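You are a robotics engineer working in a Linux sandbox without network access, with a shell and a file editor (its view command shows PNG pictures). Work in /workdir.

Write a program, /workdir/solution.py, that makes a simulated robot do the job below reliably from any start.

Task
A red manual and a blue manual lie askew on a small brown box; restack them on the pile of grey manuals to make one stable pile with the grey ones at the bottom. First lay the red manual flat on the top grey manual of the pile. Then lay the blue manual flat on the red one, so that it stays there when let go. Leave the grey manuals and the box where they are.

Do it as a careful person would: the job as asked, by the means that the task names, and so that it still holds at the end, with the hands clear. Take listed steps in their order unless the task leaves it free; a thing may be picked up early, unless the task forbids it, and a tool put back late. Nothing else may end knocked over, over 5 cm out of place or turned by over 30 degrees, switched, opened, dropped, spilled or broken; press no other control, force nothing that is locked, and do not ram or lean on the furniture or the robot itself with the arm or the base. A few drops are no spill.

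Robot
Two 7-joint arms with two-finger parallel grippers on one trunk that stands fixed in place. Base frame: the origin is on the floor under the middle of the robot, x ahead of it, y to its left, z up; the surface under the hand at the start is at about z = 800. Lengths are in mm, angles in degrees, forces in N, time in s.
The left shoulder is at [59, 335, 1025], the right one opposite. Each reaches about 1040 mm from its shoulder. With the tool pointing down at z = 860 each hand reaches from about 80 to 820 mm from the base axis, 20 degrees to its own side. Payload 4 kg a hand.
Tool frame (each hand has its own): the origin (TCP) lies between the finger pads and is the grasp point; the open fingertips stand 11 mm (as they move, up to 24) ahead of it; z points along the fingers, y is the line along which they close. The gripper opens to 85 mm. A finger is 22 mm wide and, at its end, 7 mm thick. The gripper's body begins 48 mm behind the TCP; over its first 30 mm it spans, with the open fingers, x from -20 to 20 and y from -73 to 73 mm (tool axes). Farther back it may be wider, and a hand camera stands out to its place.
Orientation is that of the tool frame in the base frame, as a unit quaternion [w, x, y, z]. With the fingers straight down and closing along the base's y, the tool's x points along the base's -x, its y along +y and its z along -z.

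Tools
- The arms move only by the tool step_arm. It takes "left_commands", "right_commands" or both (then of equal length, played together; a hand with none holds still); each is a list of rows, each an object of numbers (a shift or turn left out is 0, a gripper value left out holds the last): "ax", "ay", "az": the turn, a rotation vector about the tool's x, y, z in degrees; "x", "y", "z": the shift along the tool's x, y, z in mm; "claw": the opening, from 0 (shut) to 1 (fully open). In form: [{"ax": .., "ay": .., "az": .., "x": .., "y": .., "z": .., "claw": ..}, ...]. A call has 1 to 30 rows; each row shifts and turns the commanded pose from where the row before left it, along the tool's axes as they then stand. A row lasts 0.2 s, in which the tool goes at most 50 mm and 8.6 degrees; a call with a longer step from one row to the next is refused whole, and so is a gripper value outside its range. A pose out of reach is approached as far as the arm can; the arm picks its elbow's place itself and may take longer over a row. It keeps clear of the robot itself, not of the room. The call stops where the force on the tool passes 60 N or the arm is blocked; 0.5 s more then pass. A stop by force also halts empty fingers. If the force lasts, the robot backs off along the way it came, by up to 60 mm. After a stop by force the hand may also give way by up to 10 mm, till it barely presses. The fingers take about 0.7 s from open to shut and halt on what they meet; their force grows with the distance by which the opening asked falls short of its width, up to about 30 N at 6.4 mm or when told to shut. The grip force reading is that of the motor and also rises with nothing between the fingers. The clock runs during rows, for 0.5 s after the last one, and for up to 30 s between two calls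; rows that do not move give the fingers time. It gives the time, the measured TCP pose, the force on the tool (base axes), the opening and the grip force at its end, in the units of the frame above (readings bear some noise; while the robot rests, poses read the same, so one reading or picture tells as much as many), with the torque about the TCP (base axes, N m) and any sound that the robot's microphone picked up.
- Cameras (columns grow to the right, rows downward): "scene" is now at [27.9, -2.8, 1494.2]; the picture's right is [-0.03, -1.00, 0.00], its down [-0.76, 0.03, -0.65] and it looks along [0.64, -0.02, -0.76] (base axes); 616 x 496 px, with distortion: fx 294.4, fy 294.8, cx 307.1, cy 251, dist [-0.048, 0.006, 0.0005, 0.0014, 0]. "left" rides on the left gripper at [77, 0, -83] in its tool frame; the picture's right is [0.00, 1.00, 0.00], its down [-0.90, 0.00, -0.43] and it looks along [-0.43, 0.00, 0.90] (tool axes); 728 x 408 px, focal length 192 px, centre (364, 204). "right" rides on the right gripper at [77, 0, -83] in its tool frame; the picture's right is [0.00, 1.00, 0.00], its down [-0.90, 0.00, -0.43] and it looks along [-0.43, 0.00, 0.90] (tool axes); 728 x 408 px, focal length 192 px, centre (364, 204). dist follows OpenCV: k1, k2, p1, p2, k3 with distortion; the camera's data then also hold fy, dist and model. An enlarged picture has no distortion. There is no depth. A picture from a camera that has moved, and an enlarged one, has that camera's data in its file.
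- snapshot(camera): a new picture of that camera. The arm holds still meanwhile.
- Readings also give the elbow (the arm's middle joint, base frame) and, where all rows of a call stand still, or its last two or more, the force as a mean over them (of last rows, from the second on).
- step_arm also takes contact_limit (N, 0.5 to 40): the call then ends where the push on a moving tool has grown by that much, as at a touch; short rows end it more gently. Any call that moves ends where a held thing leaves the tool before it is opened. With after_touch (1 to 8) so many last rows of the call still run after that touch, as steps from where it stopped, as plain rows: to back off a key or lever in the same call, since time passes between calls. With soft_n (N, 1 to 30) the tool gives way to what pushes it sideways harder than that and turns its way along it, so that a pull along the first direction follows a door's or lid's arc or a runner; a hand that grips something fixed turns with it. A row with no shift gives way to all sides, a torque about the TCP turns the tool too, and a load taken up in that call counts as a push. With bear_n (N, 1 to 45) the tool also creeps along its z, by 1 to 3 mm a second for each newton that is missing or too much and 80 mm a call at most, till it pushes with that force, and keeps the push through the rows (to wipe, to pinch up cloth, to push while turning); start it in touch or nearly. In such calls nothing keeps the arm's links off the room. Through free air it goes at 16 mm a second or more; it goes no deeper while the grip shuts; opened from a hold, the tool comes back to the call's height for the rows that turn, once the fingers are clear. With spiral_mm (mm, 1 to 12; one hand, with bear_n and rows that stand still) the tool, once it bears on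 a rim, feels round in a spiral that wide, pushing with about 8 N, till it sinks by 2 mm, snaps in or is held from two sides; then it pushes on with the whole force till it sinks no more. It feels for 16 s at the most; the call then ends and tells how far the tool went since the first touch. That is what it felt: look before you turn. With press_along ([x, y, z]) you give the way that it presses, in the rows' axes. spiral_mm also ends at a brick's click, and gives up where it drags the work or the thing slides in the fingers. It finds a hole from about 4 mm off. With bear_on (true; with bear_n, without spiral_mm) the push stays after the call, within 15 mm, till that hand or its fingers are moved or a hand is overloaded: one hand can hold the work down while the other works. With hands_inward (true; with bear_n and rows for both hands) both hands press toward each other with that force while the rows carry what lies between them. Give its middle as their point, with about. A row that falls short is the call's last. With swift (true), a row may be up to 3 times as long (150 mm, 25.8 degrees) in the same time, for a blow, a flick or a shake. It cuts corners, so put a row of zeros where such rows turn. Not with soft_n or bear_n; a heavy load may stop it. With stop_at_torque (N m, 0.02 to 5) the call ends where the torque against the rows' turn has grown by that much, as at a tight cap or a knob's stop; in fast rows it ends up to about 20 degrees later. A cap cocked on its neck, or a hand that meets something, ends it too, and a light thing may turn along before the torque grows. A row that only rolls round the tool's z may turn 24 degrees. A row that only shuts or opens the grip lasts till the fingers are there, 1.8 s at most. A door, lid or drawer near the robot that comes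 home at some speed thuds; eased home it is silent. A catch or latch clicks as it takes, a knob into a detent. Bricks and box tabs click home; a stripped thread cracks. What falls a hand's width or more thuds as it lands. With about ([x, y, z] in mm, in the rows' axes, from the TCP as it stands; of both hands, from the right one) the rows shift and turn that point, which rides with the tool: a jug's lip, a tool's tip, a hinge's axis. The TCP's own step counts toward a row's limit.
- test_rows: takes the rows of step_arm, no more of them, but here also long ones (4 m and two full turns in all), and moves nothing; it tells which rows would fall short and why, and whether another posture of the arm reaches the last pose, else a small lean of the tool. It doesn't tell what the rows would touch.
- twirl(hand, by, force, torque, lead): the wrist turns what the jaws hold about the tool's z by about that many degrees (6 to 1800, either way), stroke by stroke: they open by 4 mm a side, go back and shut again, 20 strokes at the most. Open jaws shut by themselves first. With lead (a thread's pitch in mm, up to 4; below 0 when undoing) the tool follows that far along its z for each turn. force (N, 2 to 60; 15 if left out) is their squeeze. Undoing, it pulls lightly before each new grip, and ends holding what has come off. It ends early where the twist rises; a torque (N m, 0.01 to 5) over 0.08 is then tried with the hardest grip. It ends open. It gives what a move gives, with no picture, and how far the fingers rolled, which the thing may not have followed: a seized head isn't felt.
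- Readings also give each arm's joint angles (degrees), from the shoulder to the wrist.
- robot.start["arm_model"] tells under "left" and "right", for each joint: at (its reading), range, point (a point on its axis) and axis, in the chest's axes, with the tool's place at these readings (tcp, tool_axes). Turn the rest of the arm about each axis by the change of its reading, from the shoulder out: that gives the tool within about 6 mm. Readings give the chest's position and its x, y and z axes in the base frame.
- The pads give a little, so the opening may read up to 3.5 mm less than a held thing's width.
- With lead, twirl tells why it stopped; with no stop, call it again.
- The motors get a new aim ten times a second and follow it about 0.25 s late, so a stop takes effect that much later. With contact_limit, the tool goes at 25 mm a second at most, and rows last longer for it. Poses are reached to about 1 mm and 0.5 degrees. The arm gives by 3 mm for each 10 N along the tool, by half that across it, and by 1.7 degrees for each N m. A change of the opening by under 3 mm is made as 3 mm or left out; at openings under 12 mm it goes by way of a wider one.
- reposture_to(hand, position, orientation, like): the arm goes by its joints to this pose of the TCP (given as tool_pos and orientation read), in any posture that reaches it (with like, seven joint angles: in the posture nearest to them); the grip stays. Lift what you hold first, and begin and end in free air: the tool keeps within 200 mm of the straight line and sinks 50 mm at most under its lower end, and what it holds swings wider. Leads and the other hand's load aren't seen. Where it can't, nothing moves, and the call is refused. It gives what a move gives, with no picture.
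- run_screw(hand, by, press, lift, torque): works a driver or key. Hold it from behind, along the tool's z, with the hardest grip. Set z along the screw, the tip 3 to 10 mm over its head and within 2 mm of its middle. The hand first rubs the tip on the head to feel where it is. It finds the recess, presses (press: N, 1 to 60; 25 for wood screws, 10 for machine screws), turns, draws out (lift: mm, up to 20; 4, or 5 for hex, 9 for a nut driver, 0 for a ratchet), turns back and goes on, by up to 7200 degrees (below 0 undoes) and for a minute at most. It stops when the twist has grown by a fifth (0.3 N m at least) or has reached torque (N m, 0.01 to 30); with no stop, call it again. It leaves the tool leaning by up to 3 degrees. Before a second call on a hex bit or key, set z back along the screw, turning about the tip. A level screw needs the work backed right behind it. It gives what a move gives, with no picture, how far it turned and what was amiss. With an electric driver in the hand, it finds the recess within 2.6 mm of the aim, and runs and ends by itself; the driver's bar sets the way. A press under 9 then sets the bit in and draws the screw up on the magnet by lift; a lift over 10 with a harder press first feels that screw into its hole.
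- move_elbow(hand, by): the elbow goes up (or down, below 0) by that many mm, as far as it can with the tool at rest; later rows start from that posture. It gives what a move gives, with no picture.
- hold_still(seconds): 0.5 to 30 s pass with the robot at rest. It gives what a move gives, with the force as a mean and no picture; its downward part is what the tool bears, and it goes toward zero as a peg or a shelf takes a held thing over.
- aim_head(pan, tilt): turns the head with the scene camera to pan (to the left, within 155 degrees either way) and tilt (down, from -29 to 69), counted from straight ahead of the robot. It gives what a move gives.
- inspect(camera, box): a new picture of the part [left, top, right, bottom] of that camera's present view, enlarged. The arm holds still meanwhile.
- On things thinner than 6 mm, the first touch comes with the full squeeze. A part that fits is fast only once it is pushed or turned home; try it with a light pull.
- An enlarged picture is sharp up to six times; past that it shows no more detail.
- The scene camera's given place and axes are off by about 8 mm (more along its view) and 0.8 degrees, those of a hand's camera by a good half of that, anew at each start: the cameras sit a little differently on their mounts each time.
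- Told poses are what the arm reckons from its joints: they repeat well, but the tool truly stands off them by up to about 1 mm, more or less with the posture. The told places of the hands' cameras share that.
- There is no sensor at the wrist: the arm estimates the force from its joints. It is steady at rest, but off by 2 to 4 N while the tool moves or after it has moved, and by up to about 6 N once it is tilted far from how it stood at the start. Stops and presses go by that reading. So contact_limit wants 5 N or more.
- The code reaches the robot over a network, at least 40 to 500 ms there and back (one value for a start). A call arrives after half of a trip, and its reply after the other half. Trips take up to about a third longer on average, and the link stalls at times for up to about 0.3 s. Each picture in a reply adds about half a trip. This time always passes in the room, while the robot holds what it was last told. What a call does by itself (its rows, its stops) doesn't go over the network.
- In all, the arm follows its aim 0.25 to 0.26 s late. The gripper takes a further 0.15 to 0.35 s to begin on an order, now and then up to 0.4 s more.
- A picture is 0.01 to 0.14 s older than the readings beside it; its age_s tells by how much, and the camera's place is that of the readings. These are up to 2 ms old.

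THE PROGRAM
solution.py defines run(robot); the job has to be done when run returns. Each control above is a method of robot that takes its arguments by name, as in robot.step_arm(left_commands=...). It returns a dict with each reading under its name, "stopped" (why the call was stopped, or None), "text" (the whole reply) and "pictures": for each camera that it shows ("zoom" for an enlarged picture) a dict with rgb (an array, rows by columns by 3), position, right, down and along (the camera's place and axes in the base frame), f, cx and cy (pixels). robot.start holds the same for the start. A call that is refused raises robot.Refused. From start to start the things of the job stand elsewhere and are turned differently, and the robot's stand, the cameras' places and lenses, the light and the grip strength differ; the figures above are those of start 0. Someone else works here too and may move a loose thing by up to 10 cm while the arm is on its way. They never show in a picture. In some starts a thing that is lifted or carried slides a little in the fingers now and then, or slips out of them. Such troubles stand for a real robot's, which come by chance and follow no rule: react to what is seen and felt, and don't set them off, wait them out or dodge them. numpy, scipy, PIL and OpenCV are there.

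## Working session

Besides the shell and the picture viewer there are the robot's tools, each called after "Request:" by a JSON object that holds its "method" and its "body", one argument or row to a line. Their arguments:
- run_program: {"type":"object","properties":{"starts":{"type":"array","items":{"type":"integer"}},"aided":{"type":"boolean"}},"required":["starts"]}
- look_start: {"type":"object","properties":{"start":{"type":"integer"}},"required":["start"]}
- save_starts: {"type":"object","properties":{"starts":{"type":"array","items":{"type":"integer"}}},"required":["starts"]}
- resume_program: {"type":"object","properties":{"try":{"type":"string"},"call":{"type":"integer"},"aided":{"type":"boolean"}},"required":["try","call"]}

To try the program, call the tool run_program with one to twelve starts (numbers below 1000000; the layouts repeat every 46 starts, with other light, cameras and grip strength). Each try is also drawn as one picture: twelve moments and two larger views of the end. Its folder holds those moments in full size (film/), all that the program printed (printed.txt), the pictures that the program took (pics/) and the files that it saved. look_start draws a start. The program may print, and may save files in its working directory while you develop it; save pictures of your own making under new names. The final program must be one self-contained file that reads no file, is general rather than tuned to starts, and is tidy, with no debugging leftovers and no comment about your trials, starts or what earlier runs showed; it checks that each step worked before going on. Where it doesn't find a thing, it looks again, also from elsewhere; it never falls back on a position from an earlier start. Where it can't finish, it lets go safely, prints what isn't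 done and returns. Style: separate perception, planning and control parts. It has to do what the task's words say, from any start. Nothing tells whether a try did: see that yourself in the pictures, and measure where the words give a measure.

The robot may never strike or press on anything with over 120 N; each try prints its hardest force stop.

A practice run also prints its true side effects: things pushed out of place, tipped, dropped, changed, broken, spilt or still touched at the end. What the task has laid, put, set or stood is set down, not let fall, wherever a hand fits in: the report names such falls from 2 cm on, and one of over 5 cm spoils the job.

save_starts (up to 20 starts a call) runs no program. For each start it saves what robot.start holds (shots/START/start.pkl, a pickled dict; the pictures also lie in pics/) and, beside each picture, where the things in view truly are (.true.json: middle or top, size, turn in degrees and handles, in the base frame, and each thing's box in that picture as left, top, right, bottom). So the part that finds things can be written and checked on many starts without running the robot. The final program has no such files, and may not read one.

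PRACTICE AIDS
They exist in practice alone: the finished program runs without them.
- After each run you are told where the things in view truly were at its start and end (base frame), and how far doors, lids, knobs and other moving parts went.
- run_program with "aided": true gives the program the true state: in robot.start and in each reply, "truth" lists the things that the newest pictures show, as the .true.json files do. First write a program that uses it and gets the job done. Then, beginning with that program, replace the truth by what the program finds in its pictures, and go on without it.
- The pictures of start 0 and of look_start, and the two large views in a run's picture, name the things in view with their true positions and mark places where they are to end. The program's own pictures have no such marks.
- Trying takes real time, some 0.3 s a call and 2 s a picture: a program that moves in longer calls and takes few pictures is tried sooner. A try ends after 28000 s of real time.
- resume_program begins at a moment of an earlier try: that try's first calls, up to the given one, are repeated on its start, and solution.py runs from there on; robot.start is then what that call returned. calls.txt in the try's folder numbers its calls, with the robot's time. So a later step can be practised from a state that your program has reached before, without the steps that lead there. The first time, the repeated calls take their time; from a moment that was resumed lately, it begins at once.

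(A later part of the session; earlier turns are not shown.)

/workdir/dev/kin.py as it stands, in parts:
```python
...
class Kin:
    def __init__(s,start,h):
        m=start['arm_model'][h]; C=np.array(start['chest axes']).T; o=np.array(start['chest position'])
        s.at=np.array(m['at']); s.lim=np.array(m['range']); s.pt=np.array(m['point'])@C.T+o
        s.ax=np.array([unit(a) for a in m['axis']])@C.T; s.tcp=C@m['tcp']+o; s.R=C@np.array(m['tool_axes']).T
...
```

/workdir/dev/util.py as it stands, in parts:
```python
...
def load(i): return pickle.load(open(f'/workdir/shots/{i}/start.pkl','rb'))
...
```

View /workdir/tmp/m.png

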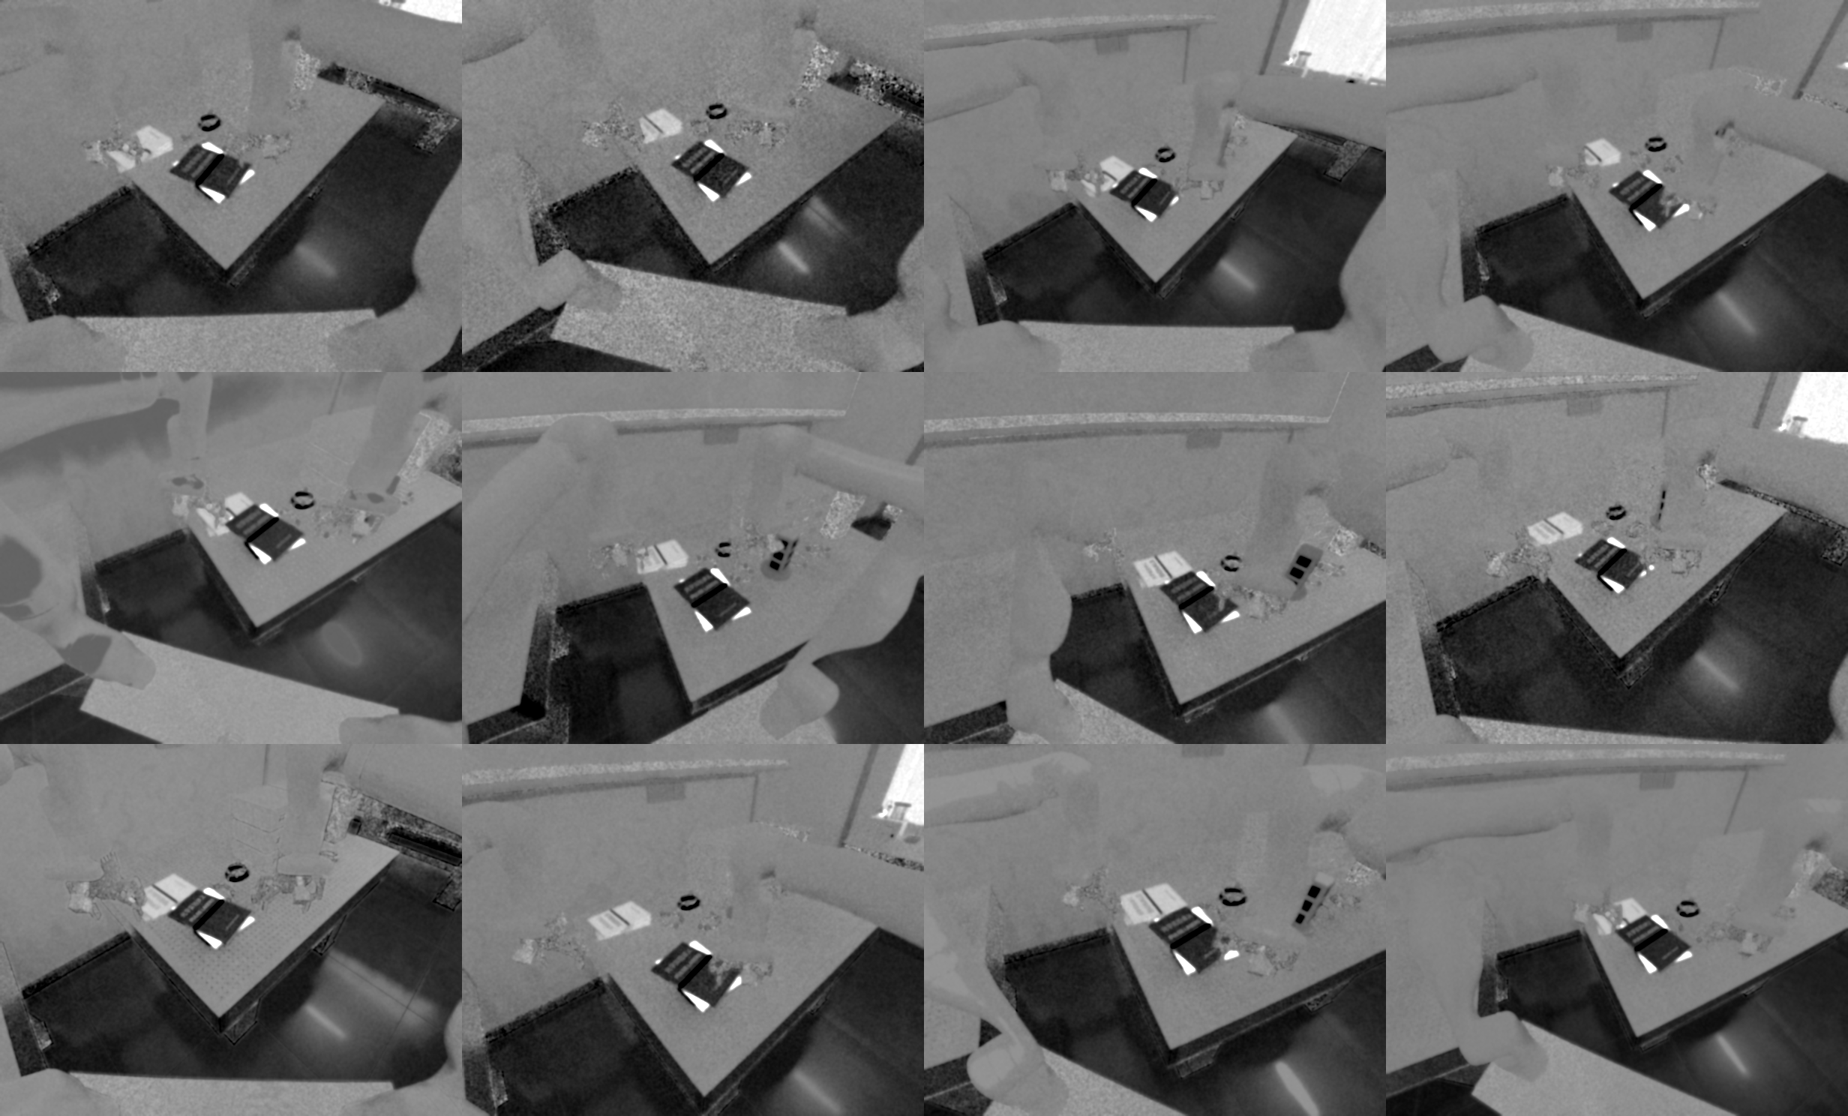

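View /workdir/tmp/m2.png

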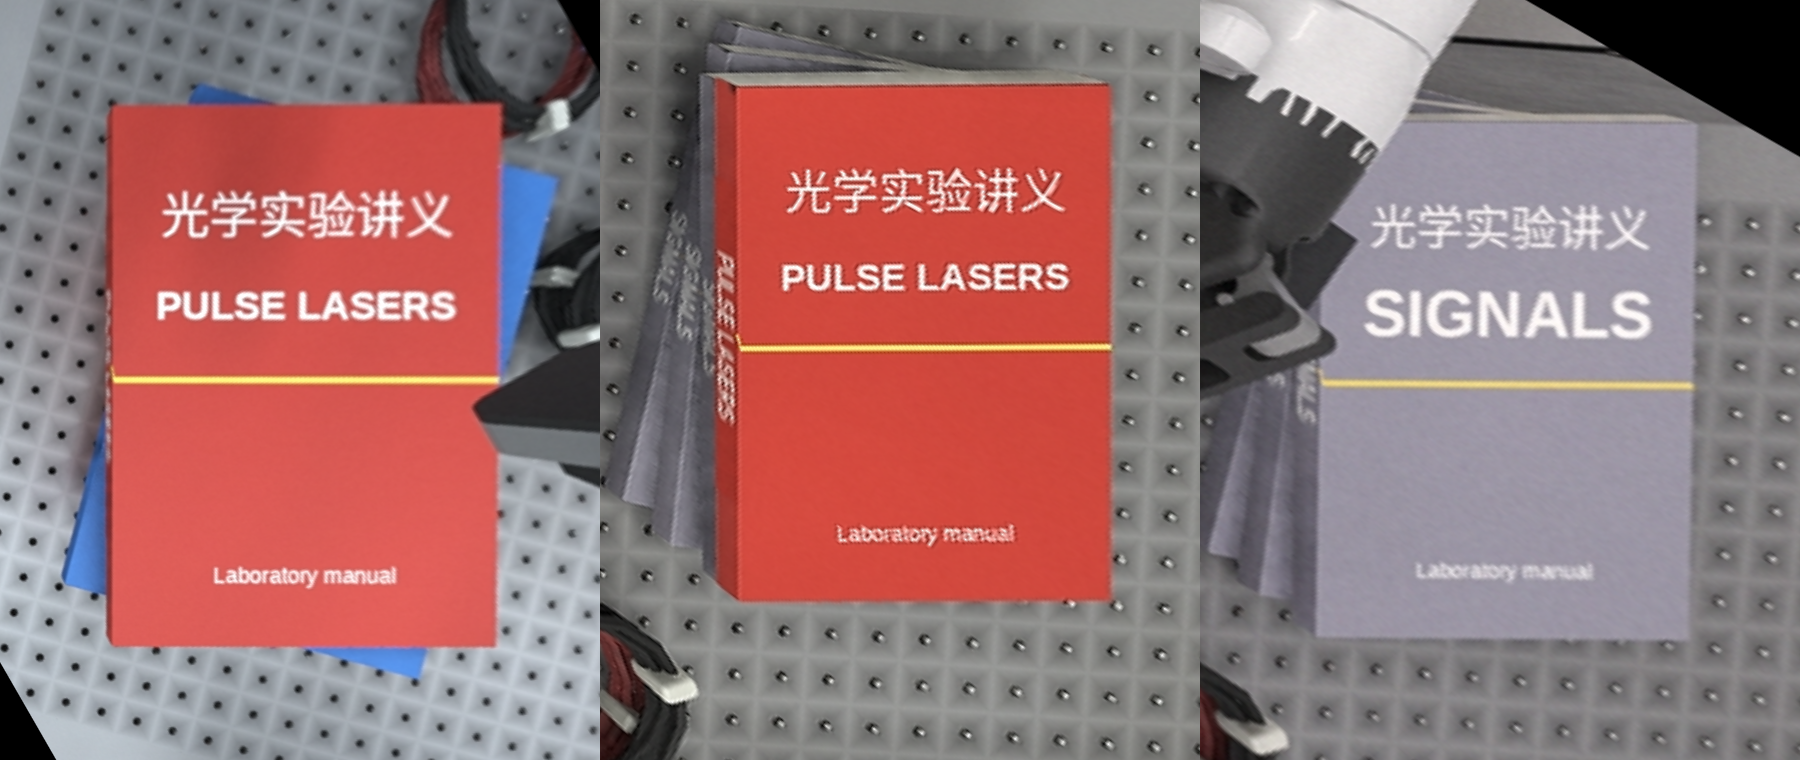

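```bash
mkdir -p /workdir/src; cd /workdir/src; cat > a_head.py <<'E'
"""Restack the red and then the blue manual on the pile of grey manuals.

The left hand, held level, pinches a manual where it overhangs, carries it over,
rests its far edge on the pile and lowers its near edge by opening the fingers.
The manual then juts out a little, and two fingertips push it square.

Lengths are in mm and angles in degrees, in the base frame unless said otherwise.
"""
from collections import namedtuple

import cv2
import numpy as np
from scipy.ndimage import gaussian_filter1d, maximum_filter1d
from scipy.optimize import least_squares
from scipy.spatial.transform import Rotation

MANUAL = np.array([185.0, 260.0, 12.0])     # width, length, thickness
THICKNESS = MANUAL[2]
TABLE_Z = 800.0
UP = np.array([0.0, 0.0, 1.0])


class Trouble(Exception):
    """A step could not be done."""


# ================================================================ geometry

def unit(vector):
    return vector / np.linalg.norm(vector, axis=-1, keepdims=True)


def turn(rotation_vector):
    return Rotation.from_rotvec(rotation_vector, degrees=True).as_matrix()


def turn_between(start, end):
    """The rotation vector, in the axes of start, that leads to end."""
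    return Rotation.from_matrix(start.T @ end).as_rotvec(degrees=True)


def heading(vector):
    return np.degrees(np.arctan2(vector[1], vector[0]))


def wrap(angle, period=360.0):
    return (angle + period / 2) % period - period / 2


class Pose:
    """A place and its axes (as columns); a @ b is the pose b, given in the frame a."""

    def __init__(self, place, axes=np.eye(3)):
        self.place = np.array(place, float)
        self.axes = axes

    def __matmul__(self, other):
        return Pose(self.to_world(other.place), self.axes @ other.axes)

    def inverse(self):
        return Pose(-self.place @ self.axes, self.axes.T)

    def to_world(self, points):
        return np.asarray(points) @ self.axes.T + self.place

    def to_local(self, points):
        return (np.asarray(points) - self.place) @ self.axes

    def shifted(self, shift):
        return Pose(self.place + shift, self.axes)

    def stepped(self, step):
        """Shifted by step[:3] and turned by step[3:], both in its own axes."""
        return self @ Pose(step[:3], turn(step[3:]))

    def toward(self, other, share):
        return Pose(self.place + share * (other.place - self.place),
                    self.axes @ turn(share * turn_between(self.axes, other.axes)))

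    def gap_to(self, other):
        """Distance and angle to another pose."""
        return (np.linalg.norm(other.place - self.place),
                np.linalg.norm(turn_between(self.axes, other.axes)))

    @property
    def yaw(self):
        return heading(self.axes[:, 0])

    @property
    def tilt(self):
        return np.degrees(np.arccos(np.clip(self.axes[2, 2], -1, 1)))


def flat_pose(place, yaw):
    return Pose(place, turn(yaw * UP))


def cover_corners(size=MANUAL):
    """The corners of a manual's upper face in its own frame, in order around it."""
    return np.array([[-1, -1, 1], [1, -1, 1], [1, 1, 1], [-1, 1, 1]]) * size / 2


E
cat > b_perception.py <<'E'
# ================================================================ perception

# Points seen on straight lines of a cover: their rays in the camera's frame, and
# for each the index of its line. Lines 0 to 3 are the edges; 4 is the yellow stripe.
Marks = namedtuple("Marks", "rays lines")
Sighting = namedtuple("Sighting", "view pose marks support")
STRIPE = 4
LINE_FROM = np.vstack([cover_corners(), [-MANUAL[0] / 2, 0, THICKNESS / 2]])
LINE_TO = np.vstack([np.roll(cover_corners(), -1, 0), [MANUAL[0] / 2, 0, THICKNESS / 2]])
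SAMPLES = 48            # points looked at along each line

# How far a fit may stray from its guess: mm along, then degrees about the manual's axes.
FLAT_ANY_HEIGHT = np.array([200, 200, 60, 0.01, 0.01, 60])
FLAT_KNOWN_HEIGHT = np.array([200, 200, 0.01, 0.01, 0.01, 60])
IN_HAND = np.array([60, 60, 2.5, 1.5, 1.5, 30])
FREE = np.array([200, 200, 60, 20, 20, 60])


class View:
    """An undistorted picture, with the pose of its camera as told and as corrected."""

    def __init__(self, picture, mount_error):
        axes = np.column_stack([picture[name] for name in ("right", "down", "along")])
        self.told = Pose(picture["position"], Rotation.from_matrix(axes).as_matrix())
        self.camera = self.told.stepped(mount_error)
        self.focal = picture["f"]
        self.centre = np.array([picture["cx"], picture["cy"]]) - 0.5
        self.rgb = picture["rgb"].astype(np.float32)
        red, green, blue = np.moveaxis(np.log(self.rgb + 8), 2, 0)
        # Lightness, redness and blueness, relative to the greys of the room.
        colour = np.dstack([green, red - green, blue - green])
        plain = (green > 4.2) & (np.abs(colour[..., 1:]).max(2) < 0.3)
        self.colour = colour - np.median(colour[plain] if plain.any() else colour[0], axis=0)

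    def project(self, points):
        local = self.camera.to_local(points)
        return self.centre + self.focal * local[..., :2] / np.maximum(local[..., 2:], 1e-3)

    def sample(self, image, points):
        """The image's values at a two-dimensional grid of points; NaN outside it."""
        pixels = np.clip(self.project(points), -9, 9999).astype(np.float32)
        return cv2.remap(image, pixels, None, cv2.INTER_LINEAR, borderValue=(np.nan,) * 3)


def has_colour(colours, name):
    light, red, blue = np.moveaxis(colours, -1, 0)
    if name == "red":
        return (red > 0.55) & (light > -1.6)
    if name == "blue":
        return (red < -0.3) & (blue > 0.2) & (light > -1.3)
    return (blue > 0.04) & (blue < 0.2) & (np.abs(red) < 0.08) & (light > -0.6)


def plane_grid(pose, half_x, half_y, step):
    """Points on the plane of a manual's cover, rows along its y and columns along its x."""
    x, y = np.meshgrid(np.arange(-half_x, half_x + 1, step), np.arange(-half_y, half_y + 1, step))
    return pose.to_world(np.dstack([x, y, np.full(x.shape, THICKNESS / 2)]))


def search_flat(view, name, around, radius, count=1):
    """Rough poses of a flat manual of this colour, at the height of around, best first."""
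    step = 6.0
    points = plane_grid(Pose(around), radius + 160, radius + 160, step)
    colours = view.sample(cv2.GaussianBlur(view.colour, (0, 0), 1.0), points)
    matching = has_colour(colours, name)
    hiding = has_colour(colours, "red") | has_colour(colours, "blue") | (colours[..., 0] < -0.7)
    inside_score = np.where(matching, 1.0, np.where(hiding, 0.0, -0.6)).astype(np.float32)
    if name != "red":
        inside_score[has_colour(colours, "red")] = 0.1
    cells = np.arange(-32, 33) * step
    grid = np.dstack([*np.meshgrid(cells, cells), np.zeros((65, 65))])
    yaws = np.arange(0, 180, 3.0)
    scores = []
    for yaw in yaws:
        outside = (np.abs(grid @ turn(yaw * UP)) - MANUAL / 2)[..., :2].max(2)
        cover = np.clip(0.5 - outside / step, 0, 1).astype(np.float32)
        rim = ((outside > 4) & (outside < 30)).astype(np.float32)
        scores.append((cv2.filter2D(inside_score, -1, cover) -
                       cv2.filter2D(matching.astype(np.float32), -1, rim)) / cover.sum())
    best, best_yaw = np.max(scores, 0), yaws[np.argmax(scores, 0)]
    best[np.linalg.norm(points[..., :2] - around[:2], axis=2) > radius] = -1
    poses = []
    while len(poses) < count and best.max() > 0.05:
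        cell = np.unravel_index(best.argmax(), best.shape)
        poses.append(flat_pose(points[cell] - THICKNESS / 2 * UP, best_yaw[cell]))
        best[np.linalg.norm(points - points[cell], axis=2) < 120] = -1
    return poses


def cover_colour(view, name, pose):
    """The colour of the lit cover and the share of the cover that shows it."""
    colours = view.sample(view.colour, plane_grid(pose, *(MANUAL[:2] / 2 - 3), 3.0))
    matching = has_colour(colours, name)
    if matching.sum() < 30:
        return None, 0.0
    found = colours[matching]
    return np.median(found[found[:, 0] >= np.percentile(found[:, 0], 30)], axis=0), matching.mean()


def strongest_line(score, slant):
    """For each row of score, the column on the straight line that gathers most of it."""
    rows, columns = score.shape
    shifts = np.outer(np.arange(-slant, slant + 1), np.linspace(-1, 1, rows)).round().astype(int)
    padded = np.pad(score, ((0, 0), (slant, slant)))
    sums = padded[np.arange(rows)[:, None], shifts[..., None] + np.arange(columns) + slant].sum(1)
    lean, column = np.unravel_index(sums.argmax(), sums.shape)
    return np.clip(column + shifts[lean], 0, columns - 1)


def trace_line(view, pose, line, cover, reach, slant):
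    """Points on one line of the cover, looked for within reach of where pose puts it."""
    start, end = pose.to_world([LINE_FROM[line], LINE_TO[line]])
    outward = np.cross(unit(end - start), pose.axes[:, 2])
    first, last, beside = view.project(np.array([start, end, (start + end) / 2 + outward]))
    along = unit(last - first + 1e-9)
    pixels_per_mm = abs((beside - first) @ [along[1], -along[0]])
    if not 0.2 < pixels_per_mm < 20:
        return np.zeros((0, 3))
    step = max(0.5 / pixels_per_mm, 0.3)
    margin = 10
    offsets = np.arange(-int(reach / step) - margin, int(reach / step) + margin + 1) * step
    shares = np.linspace(0.02, 0.98, SAMPLES * 4)[:, None, None]
    points = start + shares * (end - start) + offsets[:, None] * outward

    def profiles(image):
        return view.sample(image, points).reshape(SAMPLES, 4, -1, 3).mean(1)

    if line == STRIPE:
        yellow = gaussian_filter1d(profiles(view.rgb) @ [0, 1, -1], 1.0, axis=1)
        strength = yellow - np.maximum(np.roll(yellow, 9, 1), np.roll(yellow, -9, 1))
        score = np.clip(strength / 25 - 0.2, 0, 1)
    else:
        colours = profiles(view.colour)
        slope = gaussian_filter1d(colours, 1.2, axis=1, order=1) * [1.0, 1.5, 2.5]
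        strength = np.linalg.norm(slope, axis=2)
        unlike = (np.roll(gaussian_filter1d(colours, 1.5, axis=1), 6, 1) - cover) / [
            0.17, 0.05 + 0.2 * abs(cover[1]), 0.045 + 0.2 * abs(cover[2])]
        score = np.clip(strength / 0.016 - 0.4, 0, 1) * np.exp(-0.5 * (unlike ** 2).sum(2))
    strength, score = np.nan_to_num(strength), np.nan_to_num(score)
    peaks = strength >= maximum_filter1d(strength, 5, axis=1)
    score *= peaks
    score[:, :margin] = score[:, -margin:] = 0
    spread = gaussian_filter1d(score, 1.3, axis=1)
    found = []
    for row, column in enumerate(strongest_line(spread, int(slant / step))):
        low = max(column - 2, 0)
        column = low + score[row, low:column + 3].argmax()
        if score[row, column] > 0.25:
            before, peak, after = strength[row, column - 1:column + 2]
            fine = 0.5 * (after - before) / max(2 * peak - before - after, 1e-9)
            found.append(points[4 * row:4 * row + 4, column].mean(0) + fine * step * outward)
    return np.reshape(found, (-1, 3))


def trace_marks(view, pose, lines, cover, reach, slant):
    found = [trace_line(view, pose, line, cover, reach, slant) for line in lines]
    found = [points if len(points) >= 4 else points[:0] for points in found]
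    return Marks(unit(view.camera.to_local(np.vstack(found))),
                 np.repeat(lines, [len(points) for points in found]))


def misses(marks, camera, pose):
    """By how many mm each mark misses its line. The stripe tells a direction only."""
    seen = camera.inverse() @ pose
    normals = unit(np.cross(seen.to_world(LINE_FROM), seen.to_world(LINE_TO)))
    miss = (normals[marks.lines] * marks.rays).sum(1) * np.linalg.norm(seen.place)
    stripe = marks.lines == STRIPE
    if stripe.any():
        miss[stripe] -= np.clip(miss[stripe].mean(), -3, 3)
    return miss


def soften(miss, scale=0.5):
    """Misses in units of their noise, with the large ones damped."""
    return np.sign(miss) * np.sqrt(np.log1p((miss / scale) ** 2)) / 2


def fit_manual(view, name, guess, freedom, reach=14.0):
    """Fit a manual's edges and stripe to a picture. Returns a Sighting or None."""
    pose, step = guess, np.zeros(6)
    passes = [([STRIPE], 2 * reach, reach, 5.0), (range(5), reach, reach / 2, 3.0),
              (range(5), reach / 2, 3, 1.0), (range(5), 3.5, 1.5, 0.5)]
    for lines, within, slant, scale in passes:
        cover, _ = cover_colour(view, name, pose)
        if cover is None:
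            return None
        marks = trace_marks(view, pose, list(lines), cover, within, slant)
        if len(marks.lines) < 14:
            continue
        loose = np.minimum(freedom, [200, 200, 0.01, 0.01, 0.01, 60]) if len(lines) == 1 else freedom

        def residuals(scaled):
            miss = misses(marks, view.camera, guess.stepped(scaled * loose))
            return np.concatenate([soften(miss, scale), scaled])

        step = least_squares(residuals, step / loose, method="lm", max_nfev=200).x * loose
        pose = guess.stepped(step)
    good = np.abs(misses(marks, view.camera, pose)) < 1.0
    marks = Marks(marks.rays[good], marks.lines[good])
    return Sighting(view, pose, marks, np.bincount(marks.lines, minlength=5) / SAMPLES)


E
cd ../dev; cat > tv.py <<'E'
import sys,json,numpy as np,cv2,time
from PIL import Image
exec(open('/workdir/src/a_head.py').read()+open('/workdir/src/b_perception.py').read())
def pic(f):
    p={k:(np.array(v) if isinstance(v,list) else v) for k,v in json.load(open(f+'.json')).items()}; p['rgb']=np.array(Image.open(f+'.png').convert('RGB')); return p
def draw(im,s,col=(0,255,0)):
    v=s.view; uv=v.project(s.pose.to_world(cover_corners()))
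    for p in uv: cv2.drawMarker(im,tuple(int(a) for a in p.round()),(255,255,255),cv2.MARKER_CROSS,7)
    for p in v.centre+v.focal*s.marks.rays[:,:2]/s.marks.rays[:,2:]: cv2.circle(im,tuple(int(a) for a in p.round()),1,col,-1)
def show(ims,cols,out='/workdir/tmp/m.png',scale=1):
    h=max(i.shape[0] for i in ims); w=max(i.shape[1] for i in ims); rows=-(-len(ims)//cols); M=np.zeros((h*rows,w*cols,3),'u1')
    for k,i in enumerate(ims): M[k//cols*h:k//cols*h+i.shape[0],k%cols*w:k%cols*w+i.shape[1]]=i
    if scale!=1: M=cv2.resize(M,None,fx=scale,fy=scale,interpolation=cv2.INTER_AREA)
    Image.fromarray(M).save(out)
if __name__=='__main__':
    ims=[]
    for f,items in [('003_start0/pics/004_zoom',[('red',903),('blue',891)]),('003_start0/pics/019_zoom',[('red',930),('grey',830)]),('003_start0/pics/008_zoom',[('red',903),('grey',830)]),('004_start18/pics/013_left',[('red',903),('blue',891)]),('004_start18/pics/019_zoom',[('red',927),('grey',830),('blue',891)]),('004_start18/pics/049_zoom',[('red',842),('grey',830),('blue',891)])]:
        p=pic('../runs/'+f); v=View(p,np.zeros(6)); im=p['rgb'].copy()
        for name,z in items:
            t=time.time(); g=search_flat(v,name,np.array([750,200,z]),400); t1=time.time()
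            if not g: print(f,name,'none'); continue
            s=fit_manual(v,name,g[0],FLAT_ANY_HEIGHT,25)
            print(f,name,g[0].place.round(),g[0].yaw.round(),s and (s.pose.place.round(1),s.pose.yaw.round(1),s.support.round(2),misses(s.marks,v.camera,s.pose).std().round(2)),round(t1-t,2),round(time.time()-t1,2))
            if s: draw(im,s,{'red':(0,255,0),'blue':(255,255,0),'grey':(255,0,255)}[name])
        ims.append(im)
    show(ims,3)
E
python3 tv.py
```

```text
003_start0/pics/004_zoom red [634.  54. 903.] 150.0 (array([626.1,  54.8, 914.6]), np.float64(150.1), array([0.67, 0.62, 0.98, 0.75, 1.  ]), np.float64(0.35)) 0.28 0.09
003_start0/pics/004_zoom blue none
003_start0/pics/019_zoom red [622.  54. 930.] 147.0 (array([628.8,  51.8, 926.6]), np.float64(148.8), array([0.79, 0.4 , 0.12, 0.54, 0.1 ]), np.float64(0.36)) 0.3 0.1
003_start0/pics/019_zoom grey [868. 408. 830.] 48.0 (array([870.2, 409. , 828.3]), np.float64(48.5), array([1.  , 0.96, 0.81, 0.17, 1.  ]), np.float64(0.32)) 0.27 0.08
003_start0/pics/008_zoom red [634. 102. 903.] 90.0 (array([743. , 121.7, 791. ]), np.float64(91.1), array([0.35, 0.21, 0.1 , 0.48, 0.  ]), np.float64(0.49)) 0.28 0.08
003_start0/pics/008_zoom grey [850. 378. 830.] 24.0 (array([996.1, 438.8, 725.6]), np.float64(25.7), array([0.15, 0.  , 0.25, 0.1 , 0.  ]), np.float64(0.44)) 0.25 0.11
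004_start18/pics/013_left red [628.  48. 903.] 150.0 (array([628.3,  47.3, 906.4]), np.float64(150.0), array([0.69, 0.96, 0.96, 0.94, 1.  ]), np.float64(0.31)) 0.25 0.06
004_start18/pics/013_left blue none
004_start18/pics/019_zoom red [622.  66. 927.] 150.0 (array([621.2,  64. , 929.2]), np.float64(150.5), array([0.73, 0.54, 0.98, 0.02, 1.  ]), np.float64(0.32)) 0.27 0.09
004_start18/pics/019_zoom grey [856. 330. 830.] 48.0 (array([864. , 335. , 823.8]), np.float64(49.3), array([0.94, 0.9 , 0.56, 0.  , 1.  ]), np.float64(0.17)) 0.25 0.07
004_start18/pics/019_zoom blue [628.  60. 891.] 135.0 (array([626.9,  79.7, 904.6]), np.float64(150.5), array([0.  , 0.29, 0.  , 0.  , 0.92]), np.float64(0.27)) 0.26 0.22
004_start18/pics/049_zoom red [814. 354. 842.] 51.0 (array([818.9, 361.3, 838.5]), np.float64(49.9), array([1.  , 0.19, 0.79, 0.77, 1.  ]), np.float64(0.26)) 0.25 0.08
004_start18/pics/049_zoom grey [868. 288. 830.] 138.0 (array([854.6, 278.4, 832.4]), np.float64(139.3), array([0.19, 0.  , 0.08, 0.73, 0.  ]), np.float64(0.09)) 0.25 0.05
004_start18/pics/049_zoom blue [646.  84. 891.] 132.0 (array([640.3,  61.1, 882.3]), np.float64(135.5), array([1.  , 0.62, 0.  , 0.44, 0.94]), np.float64(0.14)) 0.25 0.08
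```

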